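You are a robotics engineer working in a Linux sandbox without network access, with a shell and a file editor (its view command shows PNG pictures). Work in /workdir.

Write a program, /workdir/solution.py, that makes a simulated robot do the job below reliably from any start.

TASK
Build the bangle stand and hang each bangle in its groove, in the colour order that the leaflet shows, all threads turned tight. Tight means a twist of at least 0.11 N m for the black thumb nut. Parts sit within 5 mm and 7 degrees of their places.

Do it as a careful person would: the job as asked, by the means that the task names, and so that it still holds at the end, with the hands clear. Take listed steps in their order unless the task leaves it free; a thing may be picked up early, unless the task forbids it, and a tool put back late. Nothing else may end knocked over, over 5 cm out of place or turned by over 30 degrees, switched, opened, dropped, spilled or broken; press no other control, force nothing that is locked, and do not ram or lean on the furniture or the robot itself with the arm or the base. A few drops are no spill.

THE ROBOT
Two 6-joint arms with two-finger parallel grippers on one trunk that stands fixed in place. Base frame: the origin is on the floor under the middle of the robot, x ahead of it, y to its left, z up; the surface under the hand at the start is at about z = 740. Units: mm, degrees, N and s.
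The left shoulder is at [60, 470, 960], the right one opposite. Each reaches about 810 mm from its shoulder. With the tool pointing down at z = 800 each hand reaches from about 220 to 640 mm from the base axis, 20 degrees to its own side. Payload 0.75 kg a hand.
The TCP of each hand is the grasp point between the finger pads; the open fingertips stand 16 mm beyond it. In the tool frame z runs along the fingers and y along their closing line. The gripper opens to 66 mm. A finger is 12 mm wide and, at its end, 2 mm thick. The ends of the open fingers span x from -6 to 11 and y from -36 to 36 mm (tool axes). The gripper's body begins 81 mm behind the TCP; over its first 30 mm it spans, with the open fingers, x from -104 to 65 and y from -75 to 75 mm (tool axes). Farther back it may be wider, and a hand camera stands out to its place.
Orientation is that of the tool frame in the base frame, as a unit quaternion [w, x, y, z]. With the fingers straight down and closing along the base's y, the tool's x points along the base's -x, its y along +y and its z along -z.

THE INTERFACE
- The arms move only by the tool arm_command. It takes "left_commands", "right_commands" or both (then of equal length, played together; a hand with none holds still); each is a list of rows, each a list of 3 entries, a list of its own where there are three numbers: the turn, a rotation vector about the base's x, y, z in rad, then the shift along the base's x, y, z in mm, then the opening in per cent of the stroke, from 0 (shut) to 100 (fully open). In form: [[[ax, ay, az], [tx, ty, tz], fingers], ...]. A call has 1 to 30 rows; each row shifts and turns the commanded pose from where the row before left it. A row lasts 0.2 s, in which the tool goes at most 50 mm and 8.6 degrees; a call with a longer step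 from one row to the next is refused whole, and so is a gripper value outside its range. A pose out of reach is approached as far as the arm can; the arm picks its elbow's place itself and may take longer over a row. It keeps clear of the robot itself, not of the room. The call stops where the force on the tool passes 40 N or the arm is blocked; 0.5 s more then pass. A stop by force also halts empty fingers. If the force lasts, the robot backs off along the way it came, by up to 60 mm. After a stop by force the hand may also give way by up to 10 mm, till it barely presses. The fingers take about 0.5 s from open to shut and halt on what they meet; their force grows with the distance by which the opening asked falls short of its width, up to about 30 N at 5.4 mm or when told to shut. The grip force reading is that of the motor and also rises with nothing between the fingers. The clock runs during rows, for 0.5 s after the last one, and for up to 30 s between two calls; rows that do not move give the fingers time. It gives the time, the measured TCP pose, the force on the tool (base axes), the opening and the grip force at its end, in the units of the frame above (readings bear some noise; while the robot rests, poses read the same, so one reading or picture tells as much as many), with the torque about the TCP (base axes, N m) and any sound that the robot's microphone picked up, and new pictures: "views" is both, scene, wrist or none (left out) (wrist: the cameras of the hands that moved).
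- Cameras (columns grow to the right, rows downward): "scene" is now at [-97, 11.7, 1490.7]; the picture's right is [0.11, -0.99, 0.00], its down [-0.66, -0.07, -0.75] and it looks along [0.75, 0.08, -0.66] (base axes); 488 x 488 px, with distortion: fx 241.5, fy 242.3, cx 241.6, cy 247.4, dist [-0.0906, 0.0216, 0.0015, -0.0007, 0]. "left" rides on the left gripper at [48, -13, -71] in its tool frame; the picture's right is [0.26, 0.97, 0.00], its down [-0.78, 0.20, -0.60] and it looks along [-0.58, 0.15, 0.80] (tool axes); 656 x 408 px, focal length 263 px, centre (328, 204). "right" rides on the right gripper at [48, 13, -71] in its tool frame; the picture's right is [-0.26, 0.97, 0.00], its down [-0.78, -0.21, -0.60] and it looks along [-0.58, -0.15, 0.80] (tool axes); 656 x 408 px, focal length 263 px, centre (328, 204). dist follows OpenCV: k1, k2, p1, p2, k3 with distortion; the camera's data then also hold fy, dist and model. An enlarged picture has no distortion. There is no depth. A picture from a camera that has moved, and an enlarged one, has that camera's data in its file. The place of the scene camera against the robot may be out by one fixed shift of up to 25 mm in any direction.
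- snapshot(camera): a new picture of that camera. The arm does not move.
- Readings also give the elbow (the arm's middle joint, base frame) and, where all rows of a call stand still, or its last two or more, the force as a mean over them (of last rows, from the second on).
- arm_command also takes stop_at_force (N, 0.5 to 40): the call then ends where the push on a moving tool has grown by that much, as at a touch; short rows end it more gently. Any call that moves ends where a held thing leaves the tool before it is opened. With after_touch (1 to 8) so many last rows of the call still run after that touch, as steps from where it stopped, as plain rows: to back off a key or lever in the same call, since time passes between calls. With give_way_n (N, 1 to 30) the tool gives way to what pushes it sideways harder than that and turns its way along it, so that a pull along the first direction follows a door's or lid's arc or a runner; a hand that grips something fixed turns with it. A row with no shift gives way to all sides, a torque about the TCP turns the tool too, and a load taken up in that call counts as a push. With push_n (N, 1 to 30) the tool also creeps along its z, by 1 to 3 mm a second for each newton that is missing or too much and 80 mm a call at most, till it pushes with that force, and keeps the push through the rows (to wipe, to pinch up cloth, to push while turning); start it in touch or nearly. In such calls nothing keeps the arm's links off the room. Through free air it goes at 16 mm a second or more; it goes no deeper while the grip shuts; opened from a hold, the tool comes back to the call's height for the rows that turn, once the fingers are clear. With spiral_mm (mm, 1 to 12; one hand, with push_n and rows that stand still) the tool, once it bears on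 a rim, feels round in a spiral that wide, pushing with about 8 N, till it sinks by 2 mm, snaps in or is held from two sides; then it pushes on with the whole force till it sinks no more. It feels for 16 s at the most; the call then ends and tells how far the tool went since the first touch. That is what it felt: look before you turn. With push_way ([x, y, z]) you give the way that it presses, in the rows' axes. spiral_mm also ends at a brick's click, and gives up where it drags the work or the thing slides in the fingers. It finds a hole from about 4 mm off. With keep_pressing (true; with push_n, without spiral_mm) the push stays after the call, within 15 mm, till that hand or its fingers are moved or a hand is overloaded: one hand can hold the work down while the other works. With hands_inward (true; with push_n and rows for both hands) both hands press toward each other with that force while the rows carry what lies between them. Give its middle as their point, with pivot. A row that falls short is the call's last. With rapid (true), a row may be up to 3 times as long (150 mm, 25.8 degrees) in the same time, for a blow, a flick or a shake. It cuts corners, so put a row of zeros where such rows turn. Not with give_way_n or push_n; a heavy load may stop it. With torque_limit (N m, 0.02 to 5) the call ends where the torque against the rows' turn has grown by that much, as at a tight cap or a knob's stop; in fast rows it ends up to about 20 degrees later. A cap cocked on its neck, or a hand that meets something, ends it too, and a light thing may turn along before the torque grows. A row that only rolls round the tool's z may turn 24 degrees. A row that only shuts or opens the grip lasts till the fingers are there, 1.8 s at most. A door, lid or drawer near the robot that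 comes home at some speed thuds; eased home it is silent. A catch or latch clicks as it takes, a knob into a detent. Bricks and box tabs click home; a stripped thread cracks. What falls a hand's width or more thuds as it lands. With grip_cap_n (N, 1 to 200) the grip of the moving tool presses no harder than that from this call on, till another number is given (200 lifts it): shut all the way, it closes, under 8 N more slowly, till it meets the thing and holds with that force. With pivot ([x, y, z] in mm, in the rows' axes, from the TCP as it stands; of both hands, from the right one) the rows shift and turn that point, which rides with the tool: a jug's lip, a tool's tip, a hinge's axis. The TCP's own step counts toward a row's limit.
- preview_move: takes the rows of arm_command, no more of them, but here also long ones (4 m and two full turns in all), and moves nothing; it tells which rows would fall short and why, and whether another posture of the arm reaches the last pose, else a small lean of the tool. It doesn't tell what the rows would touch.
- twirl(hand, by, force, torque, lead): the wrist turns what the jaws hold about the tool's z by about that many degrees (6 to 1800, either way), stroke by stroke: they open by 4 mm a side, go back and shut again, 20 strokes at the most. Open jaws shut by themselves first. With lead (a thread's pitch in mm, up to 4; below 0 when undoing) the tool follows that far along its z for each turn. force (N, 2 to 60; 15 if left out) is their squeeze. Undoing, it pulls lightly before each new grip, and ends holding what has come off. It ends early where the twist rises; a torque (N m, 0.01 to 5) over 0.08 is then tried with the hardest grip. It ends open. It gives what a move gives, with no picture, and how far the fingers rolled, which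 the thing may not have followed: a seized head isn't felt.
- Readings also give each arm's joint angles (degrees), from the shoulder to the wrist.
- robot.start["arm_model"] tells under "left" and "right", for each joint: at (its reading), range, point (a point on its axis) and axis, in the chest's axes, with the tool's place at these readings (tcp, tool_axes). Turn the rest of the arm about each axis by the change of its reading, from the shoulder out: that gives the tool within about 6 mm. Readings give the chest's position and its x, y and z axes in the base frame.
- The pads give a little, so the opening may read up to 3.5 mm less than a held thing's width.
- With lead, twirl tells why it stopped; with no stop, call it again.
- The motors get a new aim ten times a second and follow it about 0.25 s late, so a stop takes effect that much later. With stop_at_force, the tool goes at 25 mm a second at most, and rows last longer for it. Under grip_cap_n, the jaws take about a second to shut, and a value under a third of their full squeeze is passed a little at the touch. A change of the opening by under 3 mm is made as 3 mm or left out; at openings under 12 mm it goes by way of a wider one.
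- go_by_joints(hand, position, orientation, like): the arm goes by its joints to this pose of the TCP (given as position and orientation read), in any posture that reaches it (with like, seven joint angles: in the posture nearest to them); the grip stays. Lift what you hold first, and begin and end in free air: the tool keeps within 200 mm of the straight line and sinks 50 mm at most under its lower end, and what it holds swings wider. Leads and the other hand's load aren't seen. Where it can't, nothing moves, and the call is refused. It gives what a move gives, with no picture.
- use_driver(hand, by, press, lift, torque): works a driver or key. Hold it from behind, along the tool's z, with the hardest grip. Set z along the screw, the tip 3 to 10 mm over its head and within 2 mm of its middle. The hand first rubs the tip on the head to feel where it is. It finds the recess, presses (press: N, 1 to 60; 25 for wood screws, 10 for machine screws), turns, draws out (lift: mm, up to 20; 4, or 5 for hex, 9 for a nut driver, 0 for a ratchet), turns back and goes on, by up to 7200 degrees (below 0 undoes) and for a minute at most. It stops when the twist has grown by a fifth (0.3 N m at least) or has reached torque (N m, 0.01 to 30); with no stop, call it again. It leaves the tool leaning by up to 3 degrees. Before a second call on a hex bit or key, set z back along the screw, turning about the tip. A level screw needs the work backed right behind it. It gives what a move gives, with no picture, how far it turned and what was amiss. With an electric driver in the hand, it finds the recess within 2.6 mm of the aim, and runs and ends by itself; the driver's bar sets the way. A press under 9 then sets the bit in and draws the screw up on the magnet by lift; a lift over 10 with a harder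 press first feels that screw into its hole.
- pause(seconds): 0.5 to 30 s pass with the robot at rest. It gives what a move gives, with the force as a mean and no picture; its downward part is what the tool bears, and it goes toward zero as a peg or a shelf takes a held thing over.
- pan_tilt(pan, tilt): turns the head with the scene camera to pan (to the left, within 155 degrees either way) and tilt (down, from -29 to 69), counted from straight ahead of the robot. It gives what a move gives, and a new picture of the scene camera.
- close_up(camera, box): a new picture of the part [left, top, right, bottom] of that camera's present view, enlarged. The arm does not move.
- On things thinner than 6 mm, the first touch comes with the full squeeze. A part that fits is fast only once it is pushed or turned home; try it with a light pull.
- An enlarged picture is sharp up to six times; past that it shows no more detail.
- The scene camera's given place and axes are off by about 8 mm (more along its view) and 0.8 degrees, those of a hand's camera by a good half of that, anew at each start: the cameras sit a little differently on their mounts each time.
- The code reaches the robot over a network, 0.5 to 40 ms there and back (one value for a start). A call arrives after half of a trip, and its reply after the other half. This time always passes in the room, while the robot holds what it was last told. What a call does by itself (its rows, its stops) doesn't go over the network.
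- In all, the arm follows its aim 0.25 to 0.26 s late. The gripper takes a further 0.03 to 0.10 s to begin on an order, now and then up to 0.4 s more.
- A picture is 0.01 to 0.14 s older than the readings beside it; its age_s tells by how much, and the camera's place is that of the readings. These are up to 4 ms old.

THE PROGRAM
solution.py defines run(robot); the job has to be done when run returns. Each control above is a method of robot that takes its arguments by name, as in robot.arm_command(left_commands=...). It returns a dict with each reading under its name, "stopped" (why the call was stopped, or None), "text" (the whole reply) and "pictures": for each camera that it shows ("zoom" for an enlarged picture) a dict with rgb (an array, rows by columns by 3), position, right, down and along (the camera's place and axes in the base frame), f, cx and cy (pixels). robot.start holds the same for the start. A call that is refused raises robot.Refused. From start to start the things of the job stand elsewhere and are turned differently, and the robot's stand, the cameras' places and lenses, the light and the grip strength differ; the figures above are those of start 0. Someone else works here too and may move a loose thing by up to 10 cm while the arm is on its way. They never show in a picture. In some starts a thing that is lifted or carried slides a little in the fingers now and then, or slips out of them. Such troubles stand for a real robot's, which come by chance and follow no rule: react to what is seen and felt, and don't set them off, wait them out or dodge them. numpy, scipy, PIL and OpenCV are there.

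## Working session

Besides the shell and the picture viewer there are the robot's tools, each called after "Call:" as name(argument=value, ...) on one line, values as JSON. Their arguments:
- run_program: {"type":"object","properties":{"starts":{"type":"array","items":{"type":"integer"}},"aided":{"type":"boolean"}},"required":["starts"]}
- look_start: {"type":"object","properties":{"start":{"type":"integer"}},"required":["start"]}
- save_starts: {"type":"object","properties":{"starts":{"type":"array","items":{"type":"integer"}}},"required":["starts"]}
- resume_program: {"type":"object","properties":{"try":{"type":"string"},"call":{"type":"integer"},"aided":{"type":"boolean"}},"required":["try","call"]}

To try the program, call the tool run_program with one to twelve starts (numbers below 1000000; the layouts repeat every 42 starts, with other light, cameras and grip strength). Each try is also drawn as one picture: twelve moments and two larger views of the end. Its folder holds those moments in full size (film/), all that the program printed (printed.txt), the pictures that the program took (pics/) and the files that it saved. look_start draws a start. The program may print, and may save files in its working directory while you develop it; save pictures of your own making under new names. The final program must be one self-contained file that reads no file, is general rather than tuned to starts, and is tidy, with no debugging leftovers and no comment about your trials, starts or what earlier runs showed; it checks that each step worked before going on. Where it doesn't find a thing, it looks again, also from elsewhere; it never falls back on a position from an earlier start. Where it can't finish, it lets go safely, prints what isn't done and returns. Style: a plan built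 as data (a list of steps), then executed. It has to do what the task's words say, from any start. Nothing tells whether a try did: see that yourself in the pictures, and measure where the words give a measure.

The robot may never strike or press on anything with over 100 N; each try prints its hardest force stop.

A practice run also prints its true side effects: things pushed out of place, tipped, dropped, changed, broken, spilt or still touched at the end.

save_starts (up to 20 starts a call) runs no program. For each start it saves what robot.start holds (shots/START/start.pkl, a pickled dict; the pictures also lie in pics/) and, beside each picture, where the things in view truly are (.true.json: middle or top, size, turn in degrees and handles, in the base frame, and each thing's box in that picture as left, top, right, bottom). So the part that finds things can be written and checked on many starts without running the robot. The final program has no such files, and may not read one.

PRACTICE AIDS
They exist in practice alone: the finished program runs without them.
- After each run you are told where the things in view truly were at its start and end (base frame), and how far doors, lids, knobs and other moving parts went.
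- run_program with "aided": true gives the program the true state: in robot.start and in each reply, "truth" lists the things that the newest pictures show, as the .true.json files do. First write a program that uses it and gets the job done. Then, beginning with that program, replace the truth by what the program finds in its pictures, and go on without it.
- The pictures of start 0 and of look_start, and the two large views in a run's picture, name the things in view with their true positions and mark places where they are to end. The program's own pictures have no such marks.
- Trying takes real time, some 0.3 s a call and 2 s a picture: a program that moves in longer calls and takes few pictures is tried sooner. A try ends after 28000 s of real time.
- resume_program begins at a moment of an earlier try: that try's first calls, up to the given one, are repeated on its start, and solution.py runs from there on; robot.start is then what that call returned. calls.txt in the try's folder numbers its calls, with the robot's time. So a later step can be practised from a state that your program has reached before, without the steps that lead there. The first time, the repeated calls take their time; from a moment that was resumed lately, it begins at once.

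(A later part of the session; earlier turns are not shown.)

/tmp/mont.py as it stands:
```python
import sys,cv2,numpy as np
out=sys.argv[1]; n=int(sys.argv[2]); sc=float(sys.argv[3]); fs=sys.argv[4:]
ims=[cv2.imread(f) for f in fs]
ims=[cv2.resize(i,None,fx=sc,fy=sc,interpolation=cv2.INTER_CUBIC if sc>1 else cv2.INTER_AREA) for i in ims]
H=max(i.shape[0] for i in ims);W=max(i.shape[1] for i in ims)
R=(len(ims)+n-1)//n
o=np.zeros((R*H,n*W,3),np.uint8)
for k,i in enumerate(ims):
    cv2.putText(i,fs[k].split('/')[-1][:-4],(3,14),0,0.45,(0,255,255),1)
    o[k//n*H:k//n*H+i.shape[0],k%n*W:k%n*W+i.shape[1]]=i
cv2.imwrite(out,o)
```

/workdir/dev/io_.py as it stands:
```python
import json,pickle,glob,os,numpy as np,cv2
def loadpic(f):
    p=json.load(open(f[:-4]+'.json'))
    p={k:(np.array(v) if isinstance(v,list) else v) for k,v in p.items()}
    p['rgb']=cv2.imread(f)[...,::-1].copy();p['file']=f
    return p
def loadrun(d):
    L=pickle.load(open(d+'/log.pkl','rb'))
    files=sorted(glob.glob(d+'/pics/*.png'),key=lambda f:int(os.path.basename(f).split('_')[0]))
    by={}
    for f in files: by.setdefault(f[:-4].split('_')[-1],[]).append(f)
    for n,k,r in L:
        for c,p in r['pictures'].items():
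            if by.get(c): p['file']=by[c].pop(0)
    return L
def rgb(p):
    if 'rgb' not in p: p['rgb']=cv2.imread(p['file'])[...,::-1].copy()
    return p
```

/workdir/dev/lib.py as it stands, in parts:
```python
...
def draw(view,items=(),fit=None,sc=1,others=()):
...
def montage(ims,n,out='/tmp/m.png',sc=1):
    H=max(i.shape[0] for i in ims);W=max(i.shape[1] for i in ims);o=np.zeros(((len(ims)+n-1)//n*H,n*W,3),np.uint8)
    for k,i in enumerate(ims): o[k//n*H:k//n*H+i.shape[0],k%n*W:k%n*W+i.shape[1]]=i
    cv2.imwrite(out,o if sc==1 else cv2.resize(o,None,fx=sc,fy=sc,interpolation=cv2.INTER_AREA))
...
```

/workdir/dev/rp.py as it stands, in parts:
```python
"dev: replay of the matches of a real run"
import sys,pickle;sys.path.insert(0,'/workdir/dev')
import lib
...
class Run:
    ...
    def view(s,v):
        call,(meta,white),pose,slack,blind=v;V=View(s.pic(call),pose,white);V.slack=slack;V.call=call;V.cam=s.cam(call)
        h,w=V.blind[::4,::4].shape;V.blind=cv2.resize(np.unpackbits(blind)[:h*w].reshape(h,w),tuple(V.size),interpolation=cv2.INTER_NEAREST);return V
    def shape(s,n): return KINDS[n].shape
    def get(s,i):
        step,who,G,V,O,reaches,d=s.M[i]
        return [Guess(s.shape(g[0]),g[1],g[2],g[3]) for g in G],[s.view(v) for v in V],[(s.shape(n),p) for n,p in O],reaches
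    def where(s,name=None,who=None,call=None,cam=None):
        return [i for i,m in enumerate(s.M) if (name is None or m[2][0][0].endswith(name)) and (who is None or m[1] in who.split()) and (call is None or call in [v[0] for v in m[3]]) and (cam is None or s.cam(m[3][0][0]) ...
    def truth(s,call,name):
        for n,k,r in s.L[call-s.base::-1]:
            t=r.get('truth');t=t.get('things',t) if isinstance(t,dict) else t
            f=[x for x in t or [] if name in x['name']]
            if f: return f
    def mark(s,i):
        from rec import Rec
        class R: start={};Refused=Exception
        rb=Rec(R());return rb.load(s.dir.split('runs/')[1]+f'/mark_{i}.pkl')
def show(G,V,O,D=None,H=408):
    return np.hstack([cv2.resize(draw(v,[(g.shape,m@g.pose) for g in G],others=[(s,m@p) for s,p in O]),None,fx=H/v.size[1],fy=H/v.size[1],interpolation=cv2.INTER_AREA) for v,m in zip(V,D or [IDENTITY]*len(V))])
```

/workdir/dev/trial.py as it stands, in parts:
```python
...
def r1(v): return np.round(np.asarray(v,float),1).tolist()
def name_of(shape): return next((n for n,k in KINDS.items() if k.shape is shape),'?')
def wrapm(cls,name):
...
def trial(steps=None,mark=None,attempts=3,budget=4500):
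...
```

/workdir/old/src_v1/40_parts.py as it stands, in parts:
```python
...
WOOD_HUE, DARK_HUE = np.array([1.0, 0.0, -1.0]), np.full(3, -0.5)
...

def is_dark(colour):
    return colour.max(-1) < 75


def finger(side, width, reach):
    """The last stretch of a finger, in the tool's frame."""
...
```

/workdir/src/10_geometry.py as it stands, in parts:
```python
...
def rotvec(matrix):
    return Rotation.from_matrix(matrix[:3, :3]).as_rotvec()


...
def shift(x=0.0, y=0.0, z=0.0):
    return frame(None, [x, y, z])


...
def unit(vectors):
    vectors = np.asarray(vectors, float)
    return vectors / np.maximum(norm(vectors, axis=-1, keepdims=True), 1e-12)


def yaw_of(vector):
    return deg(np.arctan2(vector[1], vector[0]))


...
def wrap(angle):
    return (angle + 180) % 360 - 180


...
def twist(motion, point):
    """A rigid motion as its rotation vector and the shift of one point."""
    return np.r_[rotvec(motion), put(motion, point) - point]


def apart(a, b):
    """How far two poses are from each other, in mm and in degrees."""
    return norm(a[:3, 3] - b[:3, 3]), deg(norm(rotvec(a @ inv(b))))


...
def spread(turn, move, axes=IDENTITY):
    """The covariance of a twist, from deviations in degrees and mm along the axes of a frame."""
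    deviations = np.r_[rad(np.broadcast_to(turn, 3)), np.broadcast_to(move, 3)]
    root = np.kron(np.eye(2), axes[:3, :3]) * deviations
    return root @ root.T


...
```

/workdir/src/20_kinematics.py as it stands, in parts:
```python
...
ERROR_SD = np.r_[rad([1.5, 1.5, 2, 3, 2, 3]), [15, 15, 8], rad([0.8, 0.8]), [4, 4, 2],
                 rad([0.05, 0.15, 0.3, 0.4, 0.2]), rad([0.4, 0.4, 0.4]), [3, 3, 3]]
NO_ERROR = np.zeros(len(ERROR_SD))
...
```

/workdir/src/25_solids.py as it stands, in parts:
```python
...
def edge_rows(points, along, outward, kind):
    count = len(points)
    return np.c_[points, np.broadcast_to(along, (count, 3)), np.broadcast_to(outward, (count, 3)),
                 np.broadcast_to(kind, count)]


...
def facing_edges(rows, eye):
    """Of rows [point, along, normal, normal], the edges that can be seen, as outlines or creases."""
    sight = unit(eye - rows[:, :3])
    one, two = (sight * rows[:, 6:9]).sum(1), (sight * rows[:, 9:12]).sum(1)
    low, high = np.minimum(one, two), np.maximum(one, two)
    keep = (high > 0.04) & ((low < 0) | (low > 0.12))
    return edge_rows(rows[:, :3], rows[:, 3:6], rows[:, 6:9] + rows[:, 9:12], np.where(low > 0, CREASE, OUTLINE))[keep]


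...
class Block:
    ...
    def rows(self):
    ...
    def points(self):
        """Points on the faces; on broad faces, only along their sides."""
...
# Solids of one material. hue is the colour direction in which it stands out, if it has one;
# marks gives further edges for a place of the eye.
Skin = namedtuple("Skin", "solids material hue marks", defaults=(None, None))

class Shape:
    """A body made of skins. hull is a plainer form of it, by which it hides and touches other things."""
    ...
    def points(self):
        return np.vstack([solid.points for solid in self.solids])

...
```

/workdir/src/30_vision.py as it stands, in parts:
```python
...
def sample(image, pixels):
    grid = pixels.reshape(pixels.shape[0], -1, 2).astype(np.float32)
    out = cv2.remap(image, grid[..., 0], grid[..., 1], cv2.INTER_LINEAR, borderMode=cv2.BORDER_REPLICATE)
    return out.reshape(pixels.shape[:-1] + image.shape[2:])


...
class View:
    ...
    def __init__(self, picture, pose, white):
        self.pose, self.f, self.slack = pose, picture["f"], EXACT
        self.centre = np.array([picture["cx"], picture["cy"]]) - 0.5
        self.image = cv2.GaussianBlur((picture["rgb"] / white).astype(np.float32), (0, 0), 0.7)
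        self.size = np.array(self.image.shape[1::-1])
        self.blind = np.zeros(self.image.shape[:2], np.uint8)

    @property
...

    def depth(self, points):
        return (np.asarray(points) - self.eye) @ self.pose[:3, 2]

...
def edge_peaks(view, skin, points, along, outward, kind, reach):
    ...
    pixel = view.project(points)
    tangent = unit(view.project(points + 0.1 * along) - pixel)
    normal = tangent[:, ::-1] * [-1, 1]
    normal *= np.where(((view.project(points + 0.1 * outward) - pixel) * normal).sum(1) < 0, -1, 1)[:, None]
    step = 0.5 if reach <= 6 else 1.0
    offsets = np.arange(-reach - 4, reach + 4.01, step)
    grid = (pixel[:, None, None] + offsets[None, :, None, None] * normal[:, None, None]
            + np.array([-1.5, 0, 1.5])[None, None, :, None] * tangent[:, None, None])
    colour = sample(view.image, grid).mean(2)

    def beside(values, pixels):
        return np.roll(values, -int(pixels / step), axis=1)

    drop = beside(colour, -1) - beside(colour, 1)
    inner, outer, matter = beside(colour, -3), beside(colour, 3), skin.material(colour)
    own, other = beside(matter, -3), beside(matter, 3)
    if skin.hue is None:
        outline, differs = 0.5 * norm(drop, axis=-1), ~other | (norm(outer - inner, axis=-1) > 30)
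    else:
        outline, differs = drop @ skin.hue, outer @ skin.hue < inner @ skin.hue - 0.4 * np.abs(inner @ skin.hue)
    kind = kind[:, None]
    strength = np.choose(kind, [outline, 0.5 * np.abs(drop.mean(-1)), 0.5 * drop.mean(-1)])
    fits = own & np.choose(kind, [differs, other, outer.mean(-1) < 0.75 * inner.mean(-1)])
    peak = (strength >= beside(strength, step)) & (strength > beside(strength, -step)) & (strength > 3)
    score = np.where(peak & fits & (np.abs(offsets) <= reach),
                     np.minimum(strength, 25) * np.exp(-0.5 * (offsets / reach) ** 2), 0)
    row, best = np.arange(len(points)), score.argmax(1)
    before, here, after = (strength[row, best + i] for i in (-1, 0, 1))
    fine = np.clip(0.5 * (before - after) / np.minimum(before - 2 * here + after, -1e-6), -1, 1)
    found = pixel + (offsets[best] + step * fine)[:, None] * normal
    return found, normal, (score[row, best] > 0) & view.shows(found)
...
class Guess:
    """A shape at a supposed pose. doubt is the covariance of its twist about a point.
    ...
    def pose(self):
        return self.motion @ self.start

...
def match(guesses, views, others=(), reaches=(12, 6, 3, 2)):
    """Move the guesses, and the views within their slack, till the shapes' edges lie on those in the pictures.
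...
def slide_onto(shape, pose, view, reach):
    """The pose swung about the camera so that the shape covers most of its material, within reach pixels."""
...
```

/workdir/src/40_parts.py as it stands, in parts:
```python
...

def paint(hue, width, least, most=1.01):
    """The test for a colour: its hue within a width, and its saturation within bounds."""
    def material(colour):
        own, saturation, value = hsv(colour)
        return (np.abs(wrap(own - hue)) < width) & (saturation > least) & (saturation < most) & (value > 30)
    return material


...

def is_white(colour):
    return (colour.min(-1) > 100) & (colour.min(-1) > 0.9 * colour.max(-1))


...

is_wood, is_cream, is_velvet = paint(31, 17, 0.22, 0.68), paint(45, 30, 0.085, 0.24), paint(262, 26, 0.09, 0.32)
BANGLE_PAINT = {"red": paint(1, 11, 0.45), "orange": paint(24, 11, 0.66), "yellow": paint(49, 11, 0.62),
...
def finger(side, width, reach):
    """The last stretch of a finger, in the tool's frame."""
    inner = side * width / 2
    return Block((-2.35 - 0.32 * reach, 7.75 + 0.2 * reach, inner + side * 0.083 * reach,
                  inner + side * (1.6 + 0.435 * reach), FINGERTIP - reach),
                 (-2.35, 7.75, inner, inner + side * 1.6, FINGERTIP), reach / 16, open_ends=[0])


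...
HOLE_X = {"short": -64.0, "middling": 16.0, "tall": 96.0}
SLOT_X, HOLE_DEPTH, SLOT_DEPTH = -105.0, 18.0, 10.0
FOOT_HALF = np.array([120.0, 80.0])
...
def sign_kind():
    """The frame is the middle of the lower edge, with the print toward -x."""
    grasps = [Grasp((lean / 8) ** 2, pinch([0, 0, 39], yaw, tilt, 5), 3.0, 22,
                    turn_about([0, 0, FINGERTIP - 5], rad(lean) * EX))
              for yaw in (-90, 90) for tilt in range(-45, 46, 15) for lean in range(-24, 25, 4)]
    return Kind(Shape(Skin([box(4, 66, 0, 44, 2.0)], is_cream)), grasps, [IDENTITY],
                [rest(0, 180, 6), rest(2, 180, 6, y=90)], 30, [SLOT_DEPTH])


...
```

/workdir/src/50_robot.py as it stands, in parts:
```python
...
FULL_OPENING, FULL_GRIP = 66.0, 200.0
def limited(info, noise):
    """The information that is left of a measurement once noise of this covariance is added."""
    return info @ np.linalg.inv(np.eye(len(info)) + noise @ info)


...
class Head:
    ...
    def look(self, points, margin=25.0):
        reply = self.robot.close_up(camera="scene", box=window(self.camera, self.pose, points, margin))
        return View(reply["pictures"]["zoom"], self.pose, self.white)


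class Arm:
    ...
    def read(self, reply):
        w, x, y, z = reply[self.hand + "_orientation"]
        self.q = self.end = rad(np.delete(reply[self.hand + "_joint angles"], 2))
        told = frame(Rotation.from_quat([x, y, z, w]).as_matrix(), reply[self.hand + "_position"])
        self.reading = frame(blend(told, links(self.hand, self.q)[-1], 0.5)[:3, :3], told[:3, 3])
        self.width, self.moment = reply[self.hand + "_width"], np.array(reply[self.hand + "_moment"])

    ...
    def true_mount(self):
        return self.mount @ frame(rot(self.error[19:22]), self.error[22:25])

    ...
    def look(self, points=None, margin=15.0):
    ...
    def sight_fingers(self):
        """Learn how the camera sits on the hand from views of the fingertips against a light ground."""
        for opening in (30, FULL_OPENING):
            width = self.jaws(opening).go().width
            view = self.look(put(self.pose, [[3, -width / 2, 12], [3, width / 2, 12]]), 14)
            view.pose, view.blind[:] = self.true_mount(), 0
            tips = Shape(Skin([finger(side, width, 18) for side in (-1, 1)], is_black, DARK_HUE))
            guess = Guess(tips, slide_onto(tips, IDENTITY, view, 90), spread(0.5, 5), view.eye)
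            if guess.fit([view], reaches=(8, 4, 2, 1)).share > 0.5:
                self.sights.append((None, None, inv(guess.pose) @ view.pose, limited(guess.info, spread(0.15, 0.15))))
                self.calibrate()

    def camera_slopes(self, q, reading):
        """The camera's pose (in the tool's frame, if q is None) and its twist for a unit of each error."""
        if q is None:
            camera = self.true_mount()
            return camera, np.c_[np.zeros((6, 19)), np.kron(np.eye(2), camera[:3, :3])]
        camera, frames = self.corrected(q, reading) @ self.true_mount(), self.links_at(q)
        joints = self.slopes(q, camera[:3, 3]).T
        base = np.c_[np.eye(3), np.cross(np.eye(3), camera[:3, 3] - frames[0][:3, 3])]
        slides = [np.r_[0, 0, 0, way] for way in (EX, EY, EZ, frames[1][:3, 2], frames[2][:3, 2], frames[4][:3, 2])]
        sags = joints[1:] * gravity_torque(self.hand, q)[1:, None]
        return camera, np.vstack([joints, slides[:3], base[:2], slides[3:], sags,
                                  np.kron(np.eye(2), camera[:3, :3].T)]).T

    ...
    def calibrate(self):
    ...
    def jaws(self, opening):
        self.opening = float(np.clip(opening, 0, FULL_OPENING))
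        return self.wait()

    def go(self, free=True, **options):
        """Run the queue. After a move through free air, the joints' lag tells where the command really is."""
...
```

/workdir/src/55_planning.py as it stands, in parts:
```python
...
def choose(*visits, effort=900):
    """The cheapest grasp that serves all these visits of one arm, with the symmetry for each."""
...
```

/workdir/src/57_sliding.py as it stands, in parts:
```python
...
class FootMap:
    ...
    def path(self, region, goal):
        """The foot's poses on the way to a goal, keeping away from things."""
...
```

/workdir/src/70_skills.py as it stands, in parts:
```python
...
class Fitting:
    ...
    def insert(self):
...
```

View /tmp/a.png

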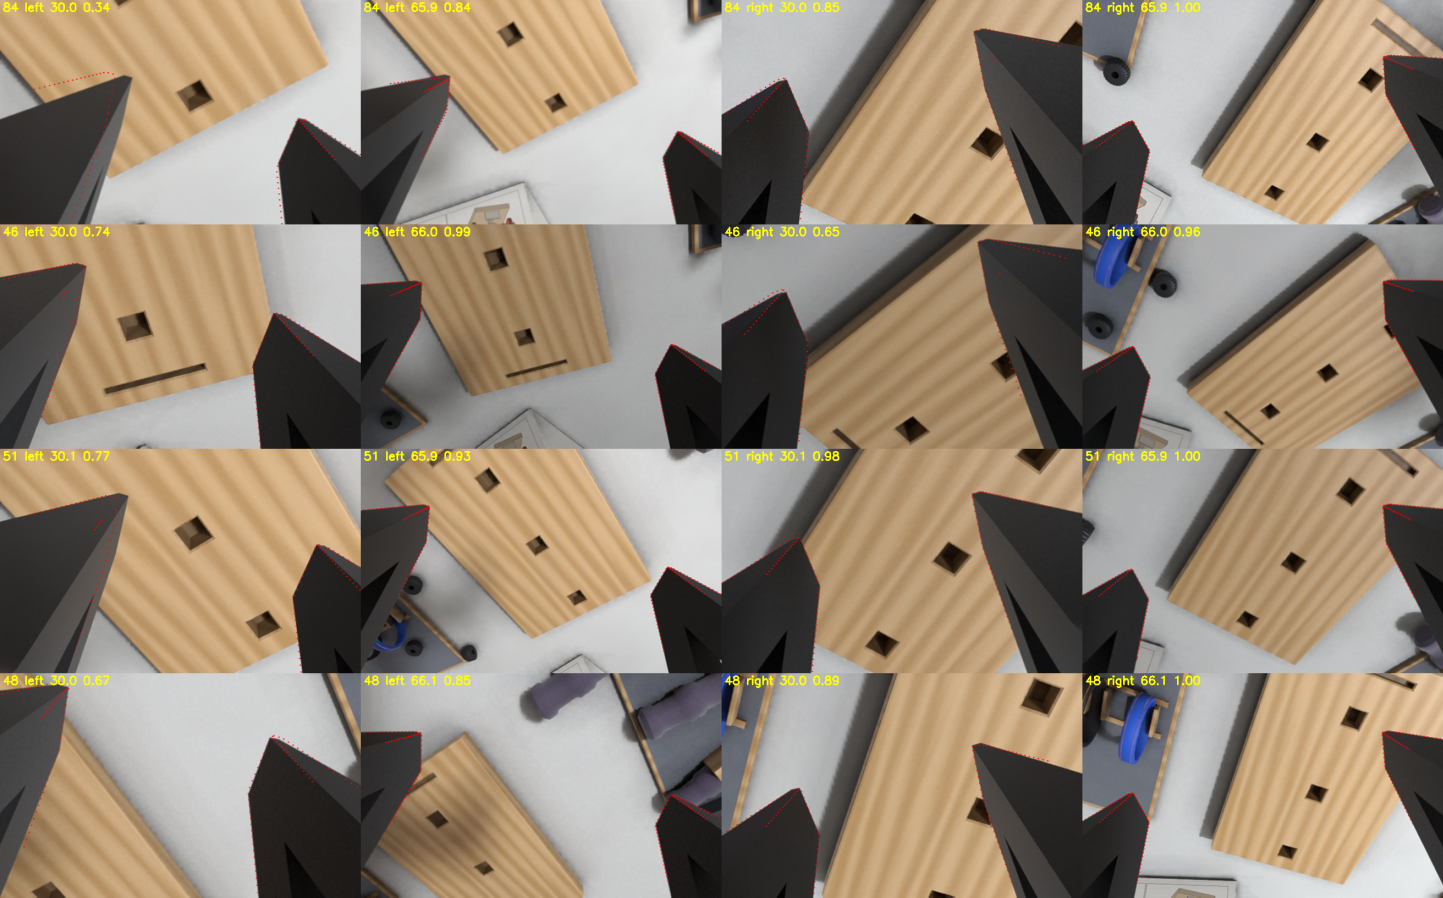

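```bash
cd /workdir; python - <<'EOF'
import re
p='src/50_robot.py';s=open(p).read()
old=s[s.index("        for opening in (30, FULL_OPENING):"):s.index("    def camera_slopes")]
new='''        for opening in (FULL_OPENING, 26):
            width = self.jaws(opening).go().width
            self.fit_fingers(self.look(put(self.pose, [[3, -width / 2, 12], [3, width / 2, 12]]), 16), width)
        self.opening = FULL_OPENING

    def fit_fingers(self, view, width):
        view.pose, view.blind[:] = self.true_mount(), 0
        tips = Shape(Skin([finger(side, width, 18) for side in (-1, 1)], is_dark, DARK_HUE))
        starts = [shift(*depth * unit(tips.middle - view.eye)) for depth in (-6, 0, 6)]
        starts = [shift(*put(slide_onto(tips, start, view, 90), tips.middle) - tips.middle) for start in starts]
        guesses = [Guess(tips, start, spread(0.5, 5), view.eye).fit([view], (), (8, 5, 3, 2, 1)) for start in starts]
        guess = max(guesses, key=lambda guess: guess.share)
        if guess.share > 0.7:
            self.sights.append((None, None, inv(guess.pose) @ view.pose, limited(guess.info, spread(0.15, 0.15))))
            self.calibrate()

'''
s=s.replace(old,new);open(p,'w').write(s)
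p='src/40_parts.py';s=open(p).read()
s=s.replace('''def is_white(colour):''','''def is_dark(colour):
    return colour.max(-1) < 125


def is_white(colour):''');open(p,'w').write(s)
EOF
cat > /tmp/t2.py <<'EOF'
import sys;sys.path.insert(0,'/workdir/dev')
from rp import *
ims=[];last={}
om=lib.match
def m(g,v,o=(),r=None): d=om(g,v,o,r);last.setdefault('g',[]).append(g[0]);return d
lib.match=m
for n in ('028_start84','028_start46','028_start51','028_start48'):
    R=Run(n);b=R.mark(2);I=R.where('?');b4=R.mark(4)
    for arm,a4,ii in zip(b.arms,b4.arms,(I[:2],I[2:])):
      for i in ii[::-1]:
        step,who,G,V,O,re,d=R.M[i];v=R.view(V[0]);w=R.L[v.call-1][2][v.cam+'_width'];last.clear()
        arm.fit_fingers(v,w);g=max(last['g'],key=lambda g:g.share)
        im=draw(v,[(g.shape,g.pose)]);cv2.putText(im,f'{n[-2:]} {v.cam} {w} {g.share:.2f}',(5,20),0,.7,(0,255,255),2);ims.append(im)
        print(n,v.cam,w,[round(float(x.share),2) for x in last['g']],deg(arm.error[19:22]),arm.error[22:25])
      arm.sights+=[s for s in a4.sights if s[0] is not None];arm.calibrate();arm.calibrate()
      res=[]
      for q,rd,mm,inf in arm.sights:
        c,_=arm.camera_slopes(q,rd);t=twist(mm@inv(c),c[:3,3]);res.append((*np.round(apart(mm,c),1).tolist(),round(float(t@inf@t))))
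      print('   ',deg(arm.error[19:22]),arm.error[22:25],'was',a4.error[22:25],res)
montage(ims,4,'/tmp/a.png',.55)
EOF
python /tmp/t2.py
```

```text
028_start84 left 65.9 [0.37, 0.99, 0.99] [ 0.04 -0.09 -0.17] [-4.59 -2.48 -8.08]
028_start84 left 30.0 [1.0, 1.0, 1.0] [ 0.02 -0.13 -0.19] [-4.49 -2.51 -8.08]
    [-0.06 -0.34 -0.25] [-4.18 -2.63 -8.22] was [-3.85 -2.15 -8.01] [(0.4, 0.2, 0), (0.4, 0.2, 0), (3.8, 0.5, 7), (3.4, 0.5, 2), (0.9, 0.1, 3), (0.6, 0.1, 1), (0.7, 0.2, 1), (1.6, 0.2, 7), (0.2, 0.1, 1)]
028_start84 right 65.9 [1.0, 1.0, 1.0] [-0.03  0.03  0.22] [1.97 2.22 3.15]
028_start84 right 30.0 [0.92, 0.92, 0.92] [-0.06  0.08  0.28] [1.9  2.2  2.98]
    [-0.24  0.06  0.31] [1.85 1.89 2.92] was [1.81 1.84 2.91] [(0.4, 0.2, 1), (0.4, 0.1, 1), (2.4, 0.4, 2), (1.4, 0.3, 1), (2.4, 0.4, 2), (0.1, 0.0, 0), (0.4, 0.1, 1), (0.4, 0.0, 1)]
028_start46 left 66.0 [0.99, 0.99, 0.99] [ 0.01  0.06 -0.16] [1.16 0.96 2.66]
028_start46 left 30.0 [0.99, 0.99, 1.0] [ 0.12  0.03 -0.21] [1.24 1.18 2.57]
    [ 0.39  0.15 -0.15] [1.07 1.38 2.5 ] was [1.09 1.37 2.57] [(0.4, 0.3, 1), (0.3, 0.2, 1), (0.5, 0.1, 2), (0.6, 0.1, 1), (1.7, 0.3, 4), (1.1, 0.1, 2), (0.9, 0.1, 1), (1.2, 0.1, 3), (0.1, 0.0, 0)]
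028_start46 right 66.0 [0.96, 0.96, 0.96] [-0.04  0.01  0.22] [1.71 3.72 5.17]
028_start46 right 30.0 [0.93, 0.93, 0.93] [0.07 0.   0.27] [1.73 3.96 5.1 ]
    [ 0.3  -0.13  0.22] [1.86 4.22 5.13] was [1.84 4.33 5.17] [(0.3, 0.2, 0), (0.2, 0.2, 1), (0.5, 0.0, 0), (2.1, 0.5, 1), (0.9, 0.2, 1), (0.3, 0.0, 0), (0.3, 0.0, 0)]
028_start51 left 65.9 [0.93, 0.93, 0.93] [ 0.03 -0.11 -0.41] [-4.8  -0.31  4.4 ]
028_start51 left 30.1 [0.97, 0.99, 0.99] [ 0.02 -0.13 -0.49] [-4.8  -0.25  4.1 ]
    [-0.07 -0.04 -0.48] [-4.78 -0.4   4.09] was [-4.34 -0.66  4.91] [(0.4, 0.0, 2), (0.5, 0.2, 3), (1.2, 0.2, 1), (0.8, 0.1, 1), (0.8, 0.2, 2), (0.1, 0.0, 0), (0.6, 0.1, 0), (0.4, 0.1, 1), (0.3, 0.0, 1)]
028_start51 right 65.9 [0.81, 1.0, 1.0] [-0.01 -0.03  0.27] [ 1.42  2.08 -4.6 ]
028_start51 right 30.1 [0.98, 0.98, 0.98] [ 0.03 -0.04  0.32] [ 1.46  2.23 -4.86]
    [ 0.2  -0.16  0.27] [ 1.55  2.33 -4.87] was [ 1.46  2.29 -4.9 ] [(0.3, 0.2, 1), (0.6, 0.2, 3), (8.8, 1.2, 8), (3.3, 0.6, 8), (3.2, 0.6, 3), (0.4, 0.2, 4), (4.5, 0.7, 34), (0.6, 0.0, 3), (0.9, 0.0, 3)]
028_start48 left 66.1 [0.85, 0.57, 0.49] [-0.1   0.04  0.21] [2.6  3.24 8.46]
028_start48 left 30.0 [1.0, 1.0, 1.0] [-0.02  0.03  0.21] [2.63 3.41 8.49]
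    [0.15 0.18 0.26] [2.4  3.54 8.48] was [2.41 3.7  8.52] [(0.3, 0.2, 0), (0.3, 0.2, 1), (3.3, 0.4, 7), (1.4, 0.2, 2), (0.5, 0.1, 1), (0.8, 0.1, 1)]
028_start48 right 66.1 [0.6, 1.0, 1.0] [0.07 0.01 0.17] [ 1.46 -2.08 -4.86]
028_start48 right 30.0 [0.94, 0.94, 0.94] [0.13 0.03 0.22] [ 1.41 -1.98 -4.88]
    [ 0.34 -0.12  0.17] [ 1.59 -1.77 -4.85] was [ 1.52 -1.62 -4.85] [(0.4, 0.3, 0), (0.2, 0.2, 1), (1.3, 0.3, 3), (1.4, 0.2, 4), (4.0, 0.7, 1), (0.8, 0.2, 3), (1.4, 0.2, 10), (0.5, 0.0, 2), (0.7, 0.1, 3)]
```

```bash
cd /workdir; sed -i 's/rad(\[0.4, 0.4, 0.4\]), \[3, 3, 3\]\]/rad([0.4, 0.4, 0.4]), [3, 3, 5]]/' src/20_kinematics.py; cat > /tmp/t3.py <<'EOF'
import sys;sys.path.insert(0,'/workdir/dev')
from rp import *
ims=[]
R=Run('028_start48')
for i in R.where('foot',cam='scene'):
    c=R.M[i][3][0][0]
    if c in(105,109,115,117,119,120,121,123,126,141,160,161,162):
        G,V,O,re=R.get(i);g=R.M[i][2][0];t=R.truth(c,'foot')[0]
        im=draw(V[0],[(FOOT,g[4])],others=O);im[V[0].blind>0]=im[V[0].blind>0]//2+np.uint8([60,0,0]);cv2.putText(im,f'{c} {g[5]:.2f}',(5,20),0,.7,(0,255,255),2);ims.append(im)
        print(c,re,round(g[5],2),g[4][:3,3],yaw_of(g[4][:3,0]).round(1),t['centre'],t['yaw'],t['tilt'])
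montage(ims,4,'/tmp/a.png',.7)
EOF
python /tmp/t3.py; sed -n '1,45p' runs/028_start48/printed.txt | grep -v identify | cut -c1-200
```

```text
109 (14, 7, 3, 2) 0.93 [547.75 -15.27 764.  ] -80.2 [530.0, -34.0, 752.0] -171.0 0
115 (24, 12, 6) 0.98 [513.72 -33.89 764.  ] 95.6 [497.0, -53.0, 752.0] -174.0 0
115 (8, 4, 3, 3) 0.98 [513.72 -33.88 763.99] -84.4 [497.0, -53.0, 752.0] -174.0 0
117 (14, 7, 3, 2) 0.99 [489.53 -36.35 764.  ] -86.7 [472.0, -55.0, 752.0] -177.0 0
119 (14, 7, 3, 2) 0.17 [462.63 -34.03 764.  ] -84.2 [451.0, -52.0, 752.0] -178.0 0
121 (24, 12, 6) 0.06 [ 304.05 -297.29  764.  ] 83.6 [450.0, -51.0, 752.0] -178.0 0
121 (8, 4, 3, 3) 0.06 [ 304.19 -296.72  764.  ] 83.5 [450.0, -51.0, 752.0] -178.0 0
126 (24, 12, 6) 0.81 [465.66 -32.11 764.  ] 92.6 [449.0, -51.0, 752.0] -178.0 0
126 (8, 4, 3, 3) 0.81 [465.66 -32.1  764.  ] -87.4 [449.0, -51.0, 752.0] -178.0 0
141 (14, 7, 3, 2) 0.57 [459.63 -26.29 764.  ] -92.3 [443.0, -44.0, 752.0] 177.0 0
160 (14, 7, 3, 2) 0.05 [460.95 -28.71 764.  ] -81.7 [437.0, -49.0, 751.0] -176.0 1
162 (24, 12, 6) 0.29 [424.99 -72.82 764.  ] 3.7 [436.0, -50.0, 751.0] -176.0 1
162 (8, 4, 3, 3) 0.29 [425.78 -72.77 764.  ] 3.7 [436.0, -50.0, 751.0] -176.0 1
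== 0 take the hands out of the view (call 0, sim 0, real 0, cpu 1)
== 1 find the foot (call 2, sim 5, real 5, cpu 1)
== 2 find the parts (call 4, sim 5, real 8, cpu 1)
    12 find long roll [594.5, 288.0, 748.0] ([562.8, 288.8, 763.8], [0.0, -0.0, 1.0])
    18 find long roll [594.5, 288.0, 748.0] ([494.0, 213.5, 762.1], [0.0, -0.0, 1.0])
    20 find short roll [594.5, 288.0, 748.0] ([640.2, 246.7, 764.3], [0.0, 0.0, 1.0])
    22 find nut [612.0, -297.5, 748.0] ([757.1, -309.3, 749.1], [-0.0, -0.0, 1.0])
    24 find nut [612.0, -297.5, 748.0] ([504.9, -423.5, 750.7], [0.0, 1.0, 0.0])
    30 find nut [612.0, -297.5, 748.0] ([544.1, -173.3, 748.9], [-0.0, -0.0, 1.0])
== 3 calibrate the left arm (call 31, sim 5, real 56, cpu 9)
    32 travel left [464.1, 114.8, 1010.0] tilt 0 q [41, 42, 35, 0, 103, -1] off [-0.4, 1.2, -1.7]
    38 sight left True 1.0 260 chg [22.2, 0.9] res [[0.5, 0.1]]
    39 travel left [528.6, 153.2, 960.0] tilt 12 q [32, 45, 40, 12, 91, -74] off [-0.4, -1.1, -0.3]
    41 sight left True 1.0 234 chg [3.3, 0.8] res [[2.6, 0.3]]
    42 travel left [537.1, 47.6, 900.0] tilt 30 q [43, 43, 59, 1, 48, 1] off [0.5, 0.8, 0.1]
    44 sight left True 1.0 212 chg [1.7, 0.2] res [[0.4, 0.1]]
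    45 travel left [351.9, 16.9, 990.0] tilt 20 q [66, 43, 40, -20, 98, 91] off [0.5, 3.0, -5.0]
    47 sight left True 1.0 129 chg [2.5, 0.2] res [[0.7, 0.1]]
    48 travel left [290.0, 440.0, 1060.0] tilt 0 q [13, -26, 113, 1, 92, 13] off [-1.4, -2.2, 5.6]
== 4 calibrate the right arm (call 48, sim 32, real 84, cpu 10)
    49 travel right [490.7, -153.5, 1010.0] tilt 0 q [36, 40, 38, 0, 102, -2] off [-1.4, -2.8, 1.5]
    55 sight right True 0.99 230 chg [22.0, 2.0] res [[0.8, 0.1]]
    56 travel right [475.8, -55.5, 960.0] tilt 12 q [49, 47, 37, -10, 94, 74] off [-0.5, 2.3, -1.4]
    58 sight right True 1.0 185 chg [1.7, 0.3] res [[1.2, 0.2]]
    59 travel right [503.0, -171.3, 930.0] tilt 22 q [28, 52, 33, 16, 111, 43] off [3.1, 2.2, 5.4]
    61 sight right True 1.0 72 chg [1.4, 0.3] res [[0.2, 0.0]]
    62 travel right [529.6, -123.4, 900.0] tilt 30 q [35, 28, 88, 3, 35, -5] off [0.6, 0.9, -2.2]
    64 sight right True 1.0 226 chg [2.0, 0.4] res [[0.4, 0.1]]
    65 travel right [475.9, -127.9, 960.0] tilt 20 q [44, 47, 38, -14, 109, -53] off [-2.7, -1.1, 1.8]
    67 sight right True 0.98 192 chg [1.8, 0.3] res [[1.3, 0.1]]
    68 travel right [585.1, -246.5, 990.0] tilt 20 q [14, 45, 36, 22, 100, -91] off [0.7, -0.5, -1.6]
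```

View /tmp/a.png

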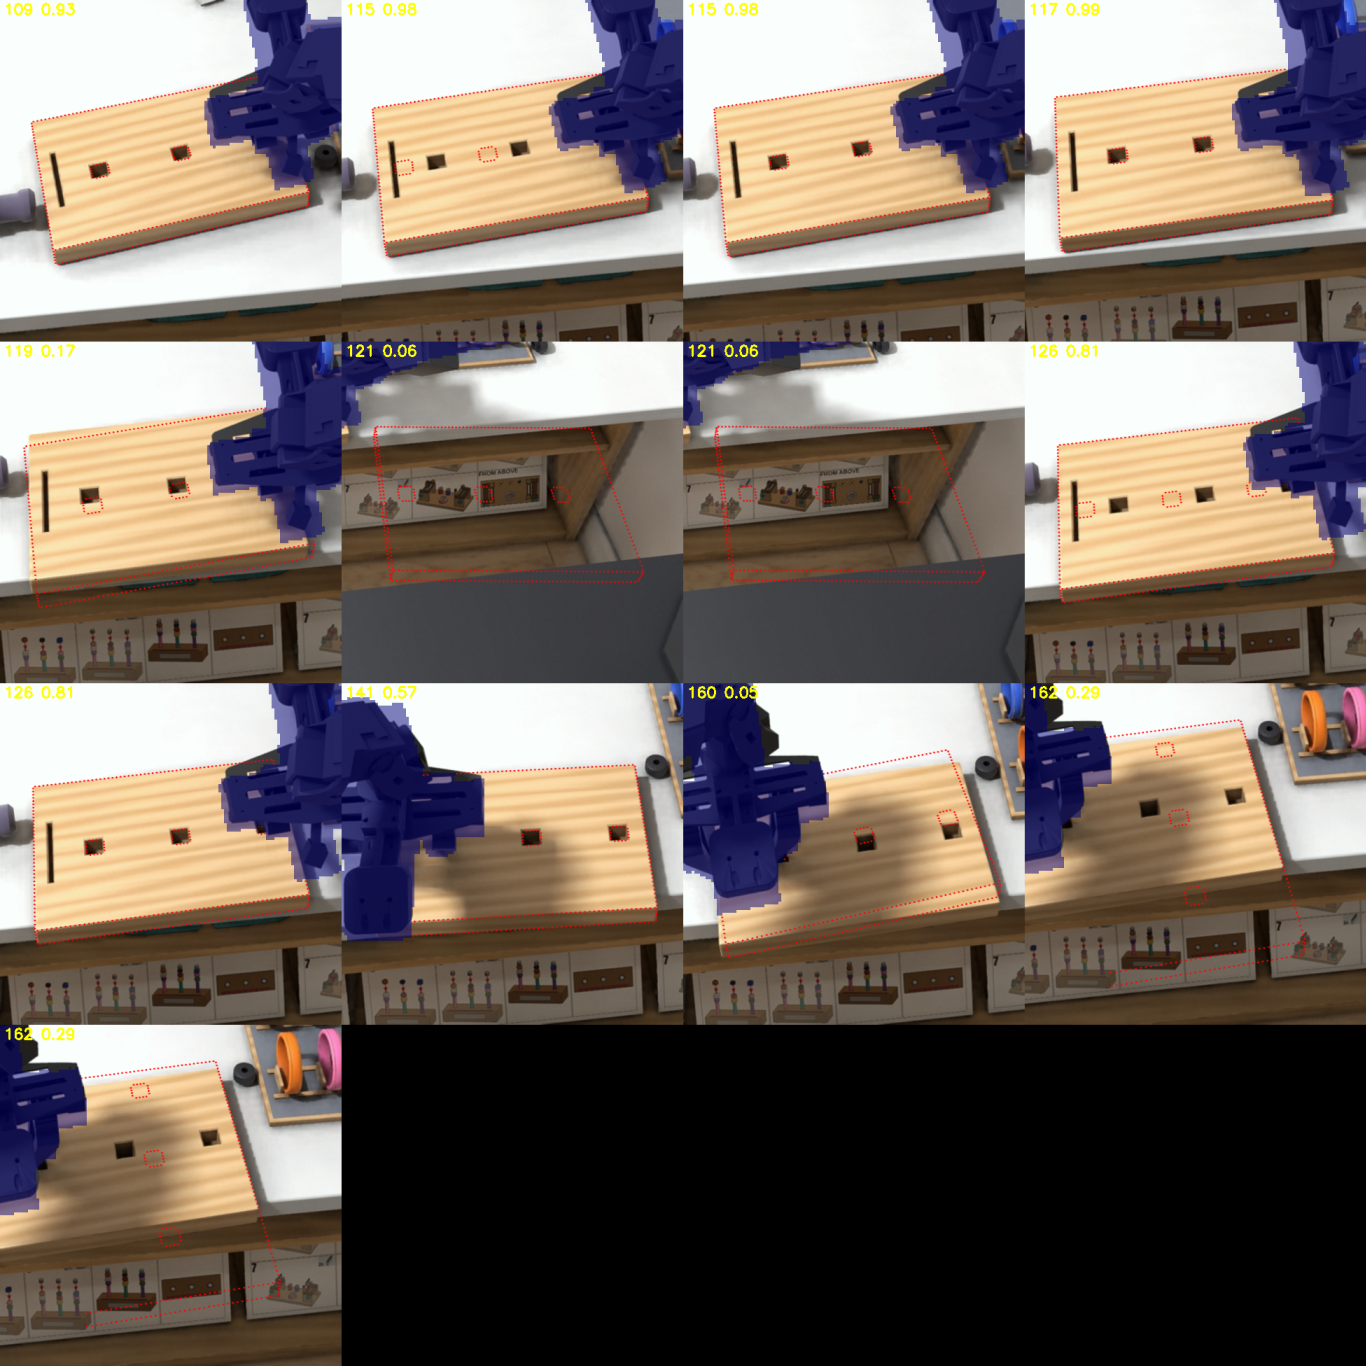

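```bash
cd /workdir; python - <<'EOF'
p='dev/trial.py';s=open(p).read()
s=s.replace("def name_of(shape): return next((n for n,k in KINDS.items() if k.shape is shape),'?')","def name_of(shape): return next((n for n,k in KINDS.items() if k.shape is shape),None) or next((n for n in('TRAY','POST_HOLDER','RACK','SIGN_HOLDER','LEAFLET') if getattr(lib,n) is shape),'?')")
open(p,'w').write(s)
p='dev/rp.py';s=open(p).read()
s=s.replace("def shape(s,n): return KINDS[n].shape","def shape(s,n): return KINDS[n].shape if n in KINDS else getattr(lib,n)")
open(p,'w').write(s)
EOF
cat > /tmp/t4.py <<'EOF'
import sys;sys.path.insert(0,'/workdir/dev')
from rp import *
ims=[]
for n in ('028_start84','028_start46','028_start51'):
    R=Run(n)
    I=[i for i in R.where('sign',cam='right') if R.M[i][5]==(14,8,4,2)][:3:2]+R.where('sign','measure')[::3]+R.where('sign',cam='scene')[:1]
    for i in I:
      G,V,O,re=R.get(i)
      for v in V:
        h,s,val=hsv(v.image);im=np.clip(v.image,0,255).astype(np.uint8)[...,::-1].copy()
        warm=(np.abs(wrap(h-45))<32)&(val>30)
        for lo,hi,c in((.03,.05,(255,0,0)),(.05,.085,(255,255,0)),(.085,.24,(0,255,0)),(.24,.30,(0,255,255)),(.30,.36,(0,0,255))): im[warm&(s>lo)&(s<=hi)]=c
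        ims.append(cv2.resize(im,None,fx=250/im.shape[0],fy=250/im.shape[0],interpolation=cv2.INTER_AREA))
montage(ims,4,'/tmp/a.png',.9)
EOF
python /tmp/t4.py
```

```text
(no output)
```

View /tmp/a.png

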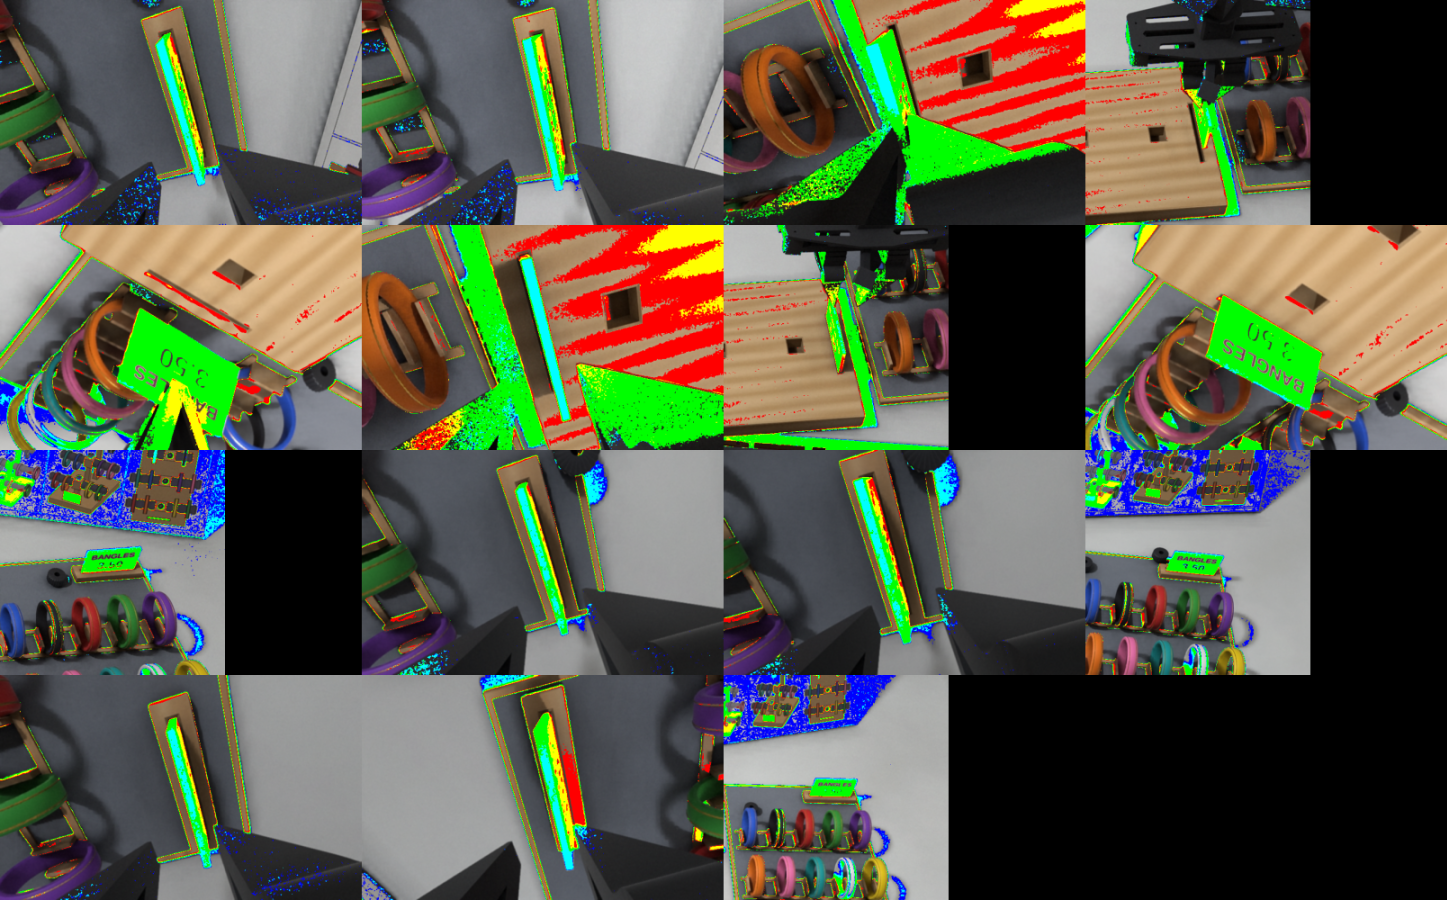

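```bash
cd /workdir; cat > dev/ed.py <<'EOF'
"dev: sub(file-prefix, old, new)"
import glob
def sub(f,old,new,n=1):
    p=glob.glob(f'/workdir/src/{f}*')[0] if f[0].isdigit() else '/workdir/dev/'+f;s=open(p).read()
    assert s.count(old)>=1 and (n==0 or s.count(old)==n),(f,old[:60],s.count(old));open(p,'w').write(s.replace(old,new))
def between(f,a,b,new):
    p=glob.glob(f'/workdir/src/{f}*')[0];s=open(p).read();i=s.index(a);j=s.index(b,i+1) if b else len(s);open(p,'w').write(s[:i]+new+s[j:])
EOF
cd dev; python - <<'EOF'
from ed import *
sub('25','''    keep = (high > 0.04) & ((low < 0) | (low > 0.12))
    return edge_rows(rows[:, :3], rows[:, 3:6], rows[:, 6:9] + rows[:, 9:12], np.where(low > 0, CREASE, OUTLINE))[keep]''',
'''    kind = np.where(low > 0.04, CREASE, OUTLINE)
    return edge_rows(rows[:, :3], rows[:, 3:6], rows[:, 6:9] + rows[:, 9:12], kind)[high > 0.04]''')
sub('25','''# marks gives further edges for a place of the eye.
Skin = namedtuple("Skin", "solids material hue marks", defaults=(None, None))''','''# marks gives further edges for a place of the eye; stroke is the width of the dark print on it.
Skin = namedtuple("Skin", "solids material hue marks stroke", defaults=(None, None, 0.0))''')
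sub('30','''    colour = sample(view.image, grid).mean(2)
''','''    colour = sample(view.without_print(round(skin.stroke * view.f / view.depth(points[0]) / 2)), grid).mean(2)
''')
sub('30','''        self.blind = np.zeros(self.image.shape[:2], np.uint8)
''','''        self.blind, self.cleaned = np.zeros(self.image.shape[:2], np.uint8), {0: self.image}
''')
sub('30','''    def depth(self, points):''','''    def without_print(self, radius):
        """The picture with thin dark strokes wiped out."""
        if radius not in self.cleaned:
            self.cleaned[radius] = cv2.morphologyEx(self.image, cv2.MORPH_CLOSE, np.ones((2 * radius + 1,) * 2))
        return self.cleaned[radius]

    def depth(self, points):''')
sub('30','''    fits = own & np.choose(kind, [differs, other, outer.mean(-1) < 0.75 * inner.mean(-1)])''',
'''    creased = own | other if skin.hue is None else own & other
    fits = np.choose(kind, [own & differs, creased, own & (outer.mean(-1) < 0.75 * inner.mean(-1))])''')
sub('40','''def paint(hue, width, least, most=1.01):
    """The test for a colour: its hue within a width, and its saturation within bounds."""''','''def paint(hue, width, least, most=1.01, darkest=30):
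    """The test for a colour: its hue within a width, and its saturation within bounds."""''')
sub('40','(value > 30)','(value > darkest)')
sub('40','is_wood, is_cream, is_velvet = paint(31, 17, 0.22, 0.68), paint(45, 30, 0.085, 0.24), paint(262, 26, 0.09, 0.32)','''is_wood, is_velvet = paint(31, 17, 0.22, 0.68), paint(262, 26, 0.09, 0.32)
is_cream = paint(45, 32, 0.04, 0.26, 75)''')
sub('40','Skin([box(4, 66, 0, 44, 2.0)], is_cream)','Skin([box(4, 66, 0, 44, 2.0)], is_cream, stroke=2.5)')
sub('40','-105.0, 18.0, 10.0','-105.0, 18.0, 9.0')
EOF
cat > /tmp/t1.py <<'EOF'
import sys;sys.path.insert(0,'/workdir/dev')
from rp import *
ims=[]
for n in ('028_start84','028_start46','028_start51'):
    R=Run(n);b=R.mark(2)
    for i in [i for i in R.where('sign',cam='right') if R.M[i][5]==(14,8,4,2)][:3:2]+R.where('sign',cam='scene')[:1]:
        G,V,O,re=R.get(i);O+=b.fixtures;match(G,V,O,re);ims.append(show(G,V,O,H=300));print(n,i,V[0].call,round(G[0].share,2),G[0].count,G[0].start[:3,3],G[0].pose[:3,3],deg(rotvec(G[0].motion)))
montage(ims,3,'/tmp/a.png');ims=[]
R=Run('028_start84')
for i in R.where('sign','measure'):
    G,V,O,re=R.get(i);D=match(G,V,O,re);ims.append(show(G,V,O,D,H=300));rel=inv(G[1].pose@PLACES['sign'].offset)@G[0].pose;t=R.truth(V[0].call,'sign')[0];print(G[0].share,rel[:3,3],deg(rotvec(rel)),t['centre'],t['yaw'],t['tilt'])
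montage(ims,1,'/tmp/b.png')
EOF
python /tmp/t1.py; python /tmp/mont.py /tmp/c.png 1 1 /tmp/a.png /tmp/b.png; python -c "
import cv2,numpy as np
a,b=cv2.imread('/tmp/a.png'),cv2.imread('/tmp/b.png');b=b[::2][:0] if 0 else np.vstack([b[:300],b[900:]]);b=np.pad(b,((0,0),(0,a.shape[1]-b.shape[1]),(0,0)));cv2.imwrite('/tmp/c.png',np.vstack([a,b]))"
```

```text
028_start84 120 138 0.99 114 [ 536.4  -274.    750.11] [ 535.96 -274.86  747.54] [ 0.18 -0.19 -0.11]
028_start84 150 166 0.93 97 [ 533.65 -273.17  745.99] [ 536.52 -274.45  746.41] [-2.45 -4.5  -3.2 ]
028_start84 15 10 0.97 118 [ 536.44 -273.28  750.  ] [ 536.25 -273.99  750.06] [ 0.02  0.17 -0.  ]
028_start46 150 180 0.87 93 [ 575.21 -268.85  750.1 ] [ 574.64 -269.21  750.09] [-1.2   0.02  0.23]
028_start46 179 208 0.48 29 [ 582.87 -272.04  738.44] [ 578.71 -270.3   738.1 ] [-0.47 -1.79 -1.82]
028_start46 15 10 0.91 115 [ 575.14 -268.76  750.  ] [ 574.8  -268.82  749.92] [0.19 0.38 0.5 ]
028_start51 265 148 0.24 43 [ 573.45 -364.59  749.29] [ 571.62 -368.08  749.61] [1.59 2.33 2.31]
028_start51 291 176 0.05 51 [ 580.53 -369.18  745.14] [ 579.8  -367.13  745.73] [-1.56  0.24 -1.86]
028_start51 15 10 0.84 107 [ 575.15 -365.89  750.  ] [ 575.31 -366.06  750.04] [0.44 0.26 0.64]
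0.5483870967741935 [-0.45 -0.59 30.21] [-2.36 -0.03 -1.06] [322.0, -92.0, 811.0] 8.0 3
0.4143646408839779 [-0.41 -0.09 11.22] [-1.22  2.25 -0.34] [323.0, -93.0, 795.0] 7.0 4
0.3333333333333333 [1.78 0.79 0.88] [-1.27  1.29  1.66] [323.0, -93.0, 786.0] 10.0 5
0.8316831683168316 [-0.76 -0.    1.84] [-0.47  1.77  0.2 ] [324.0, -94.0, 777.0] 8.0 2
```

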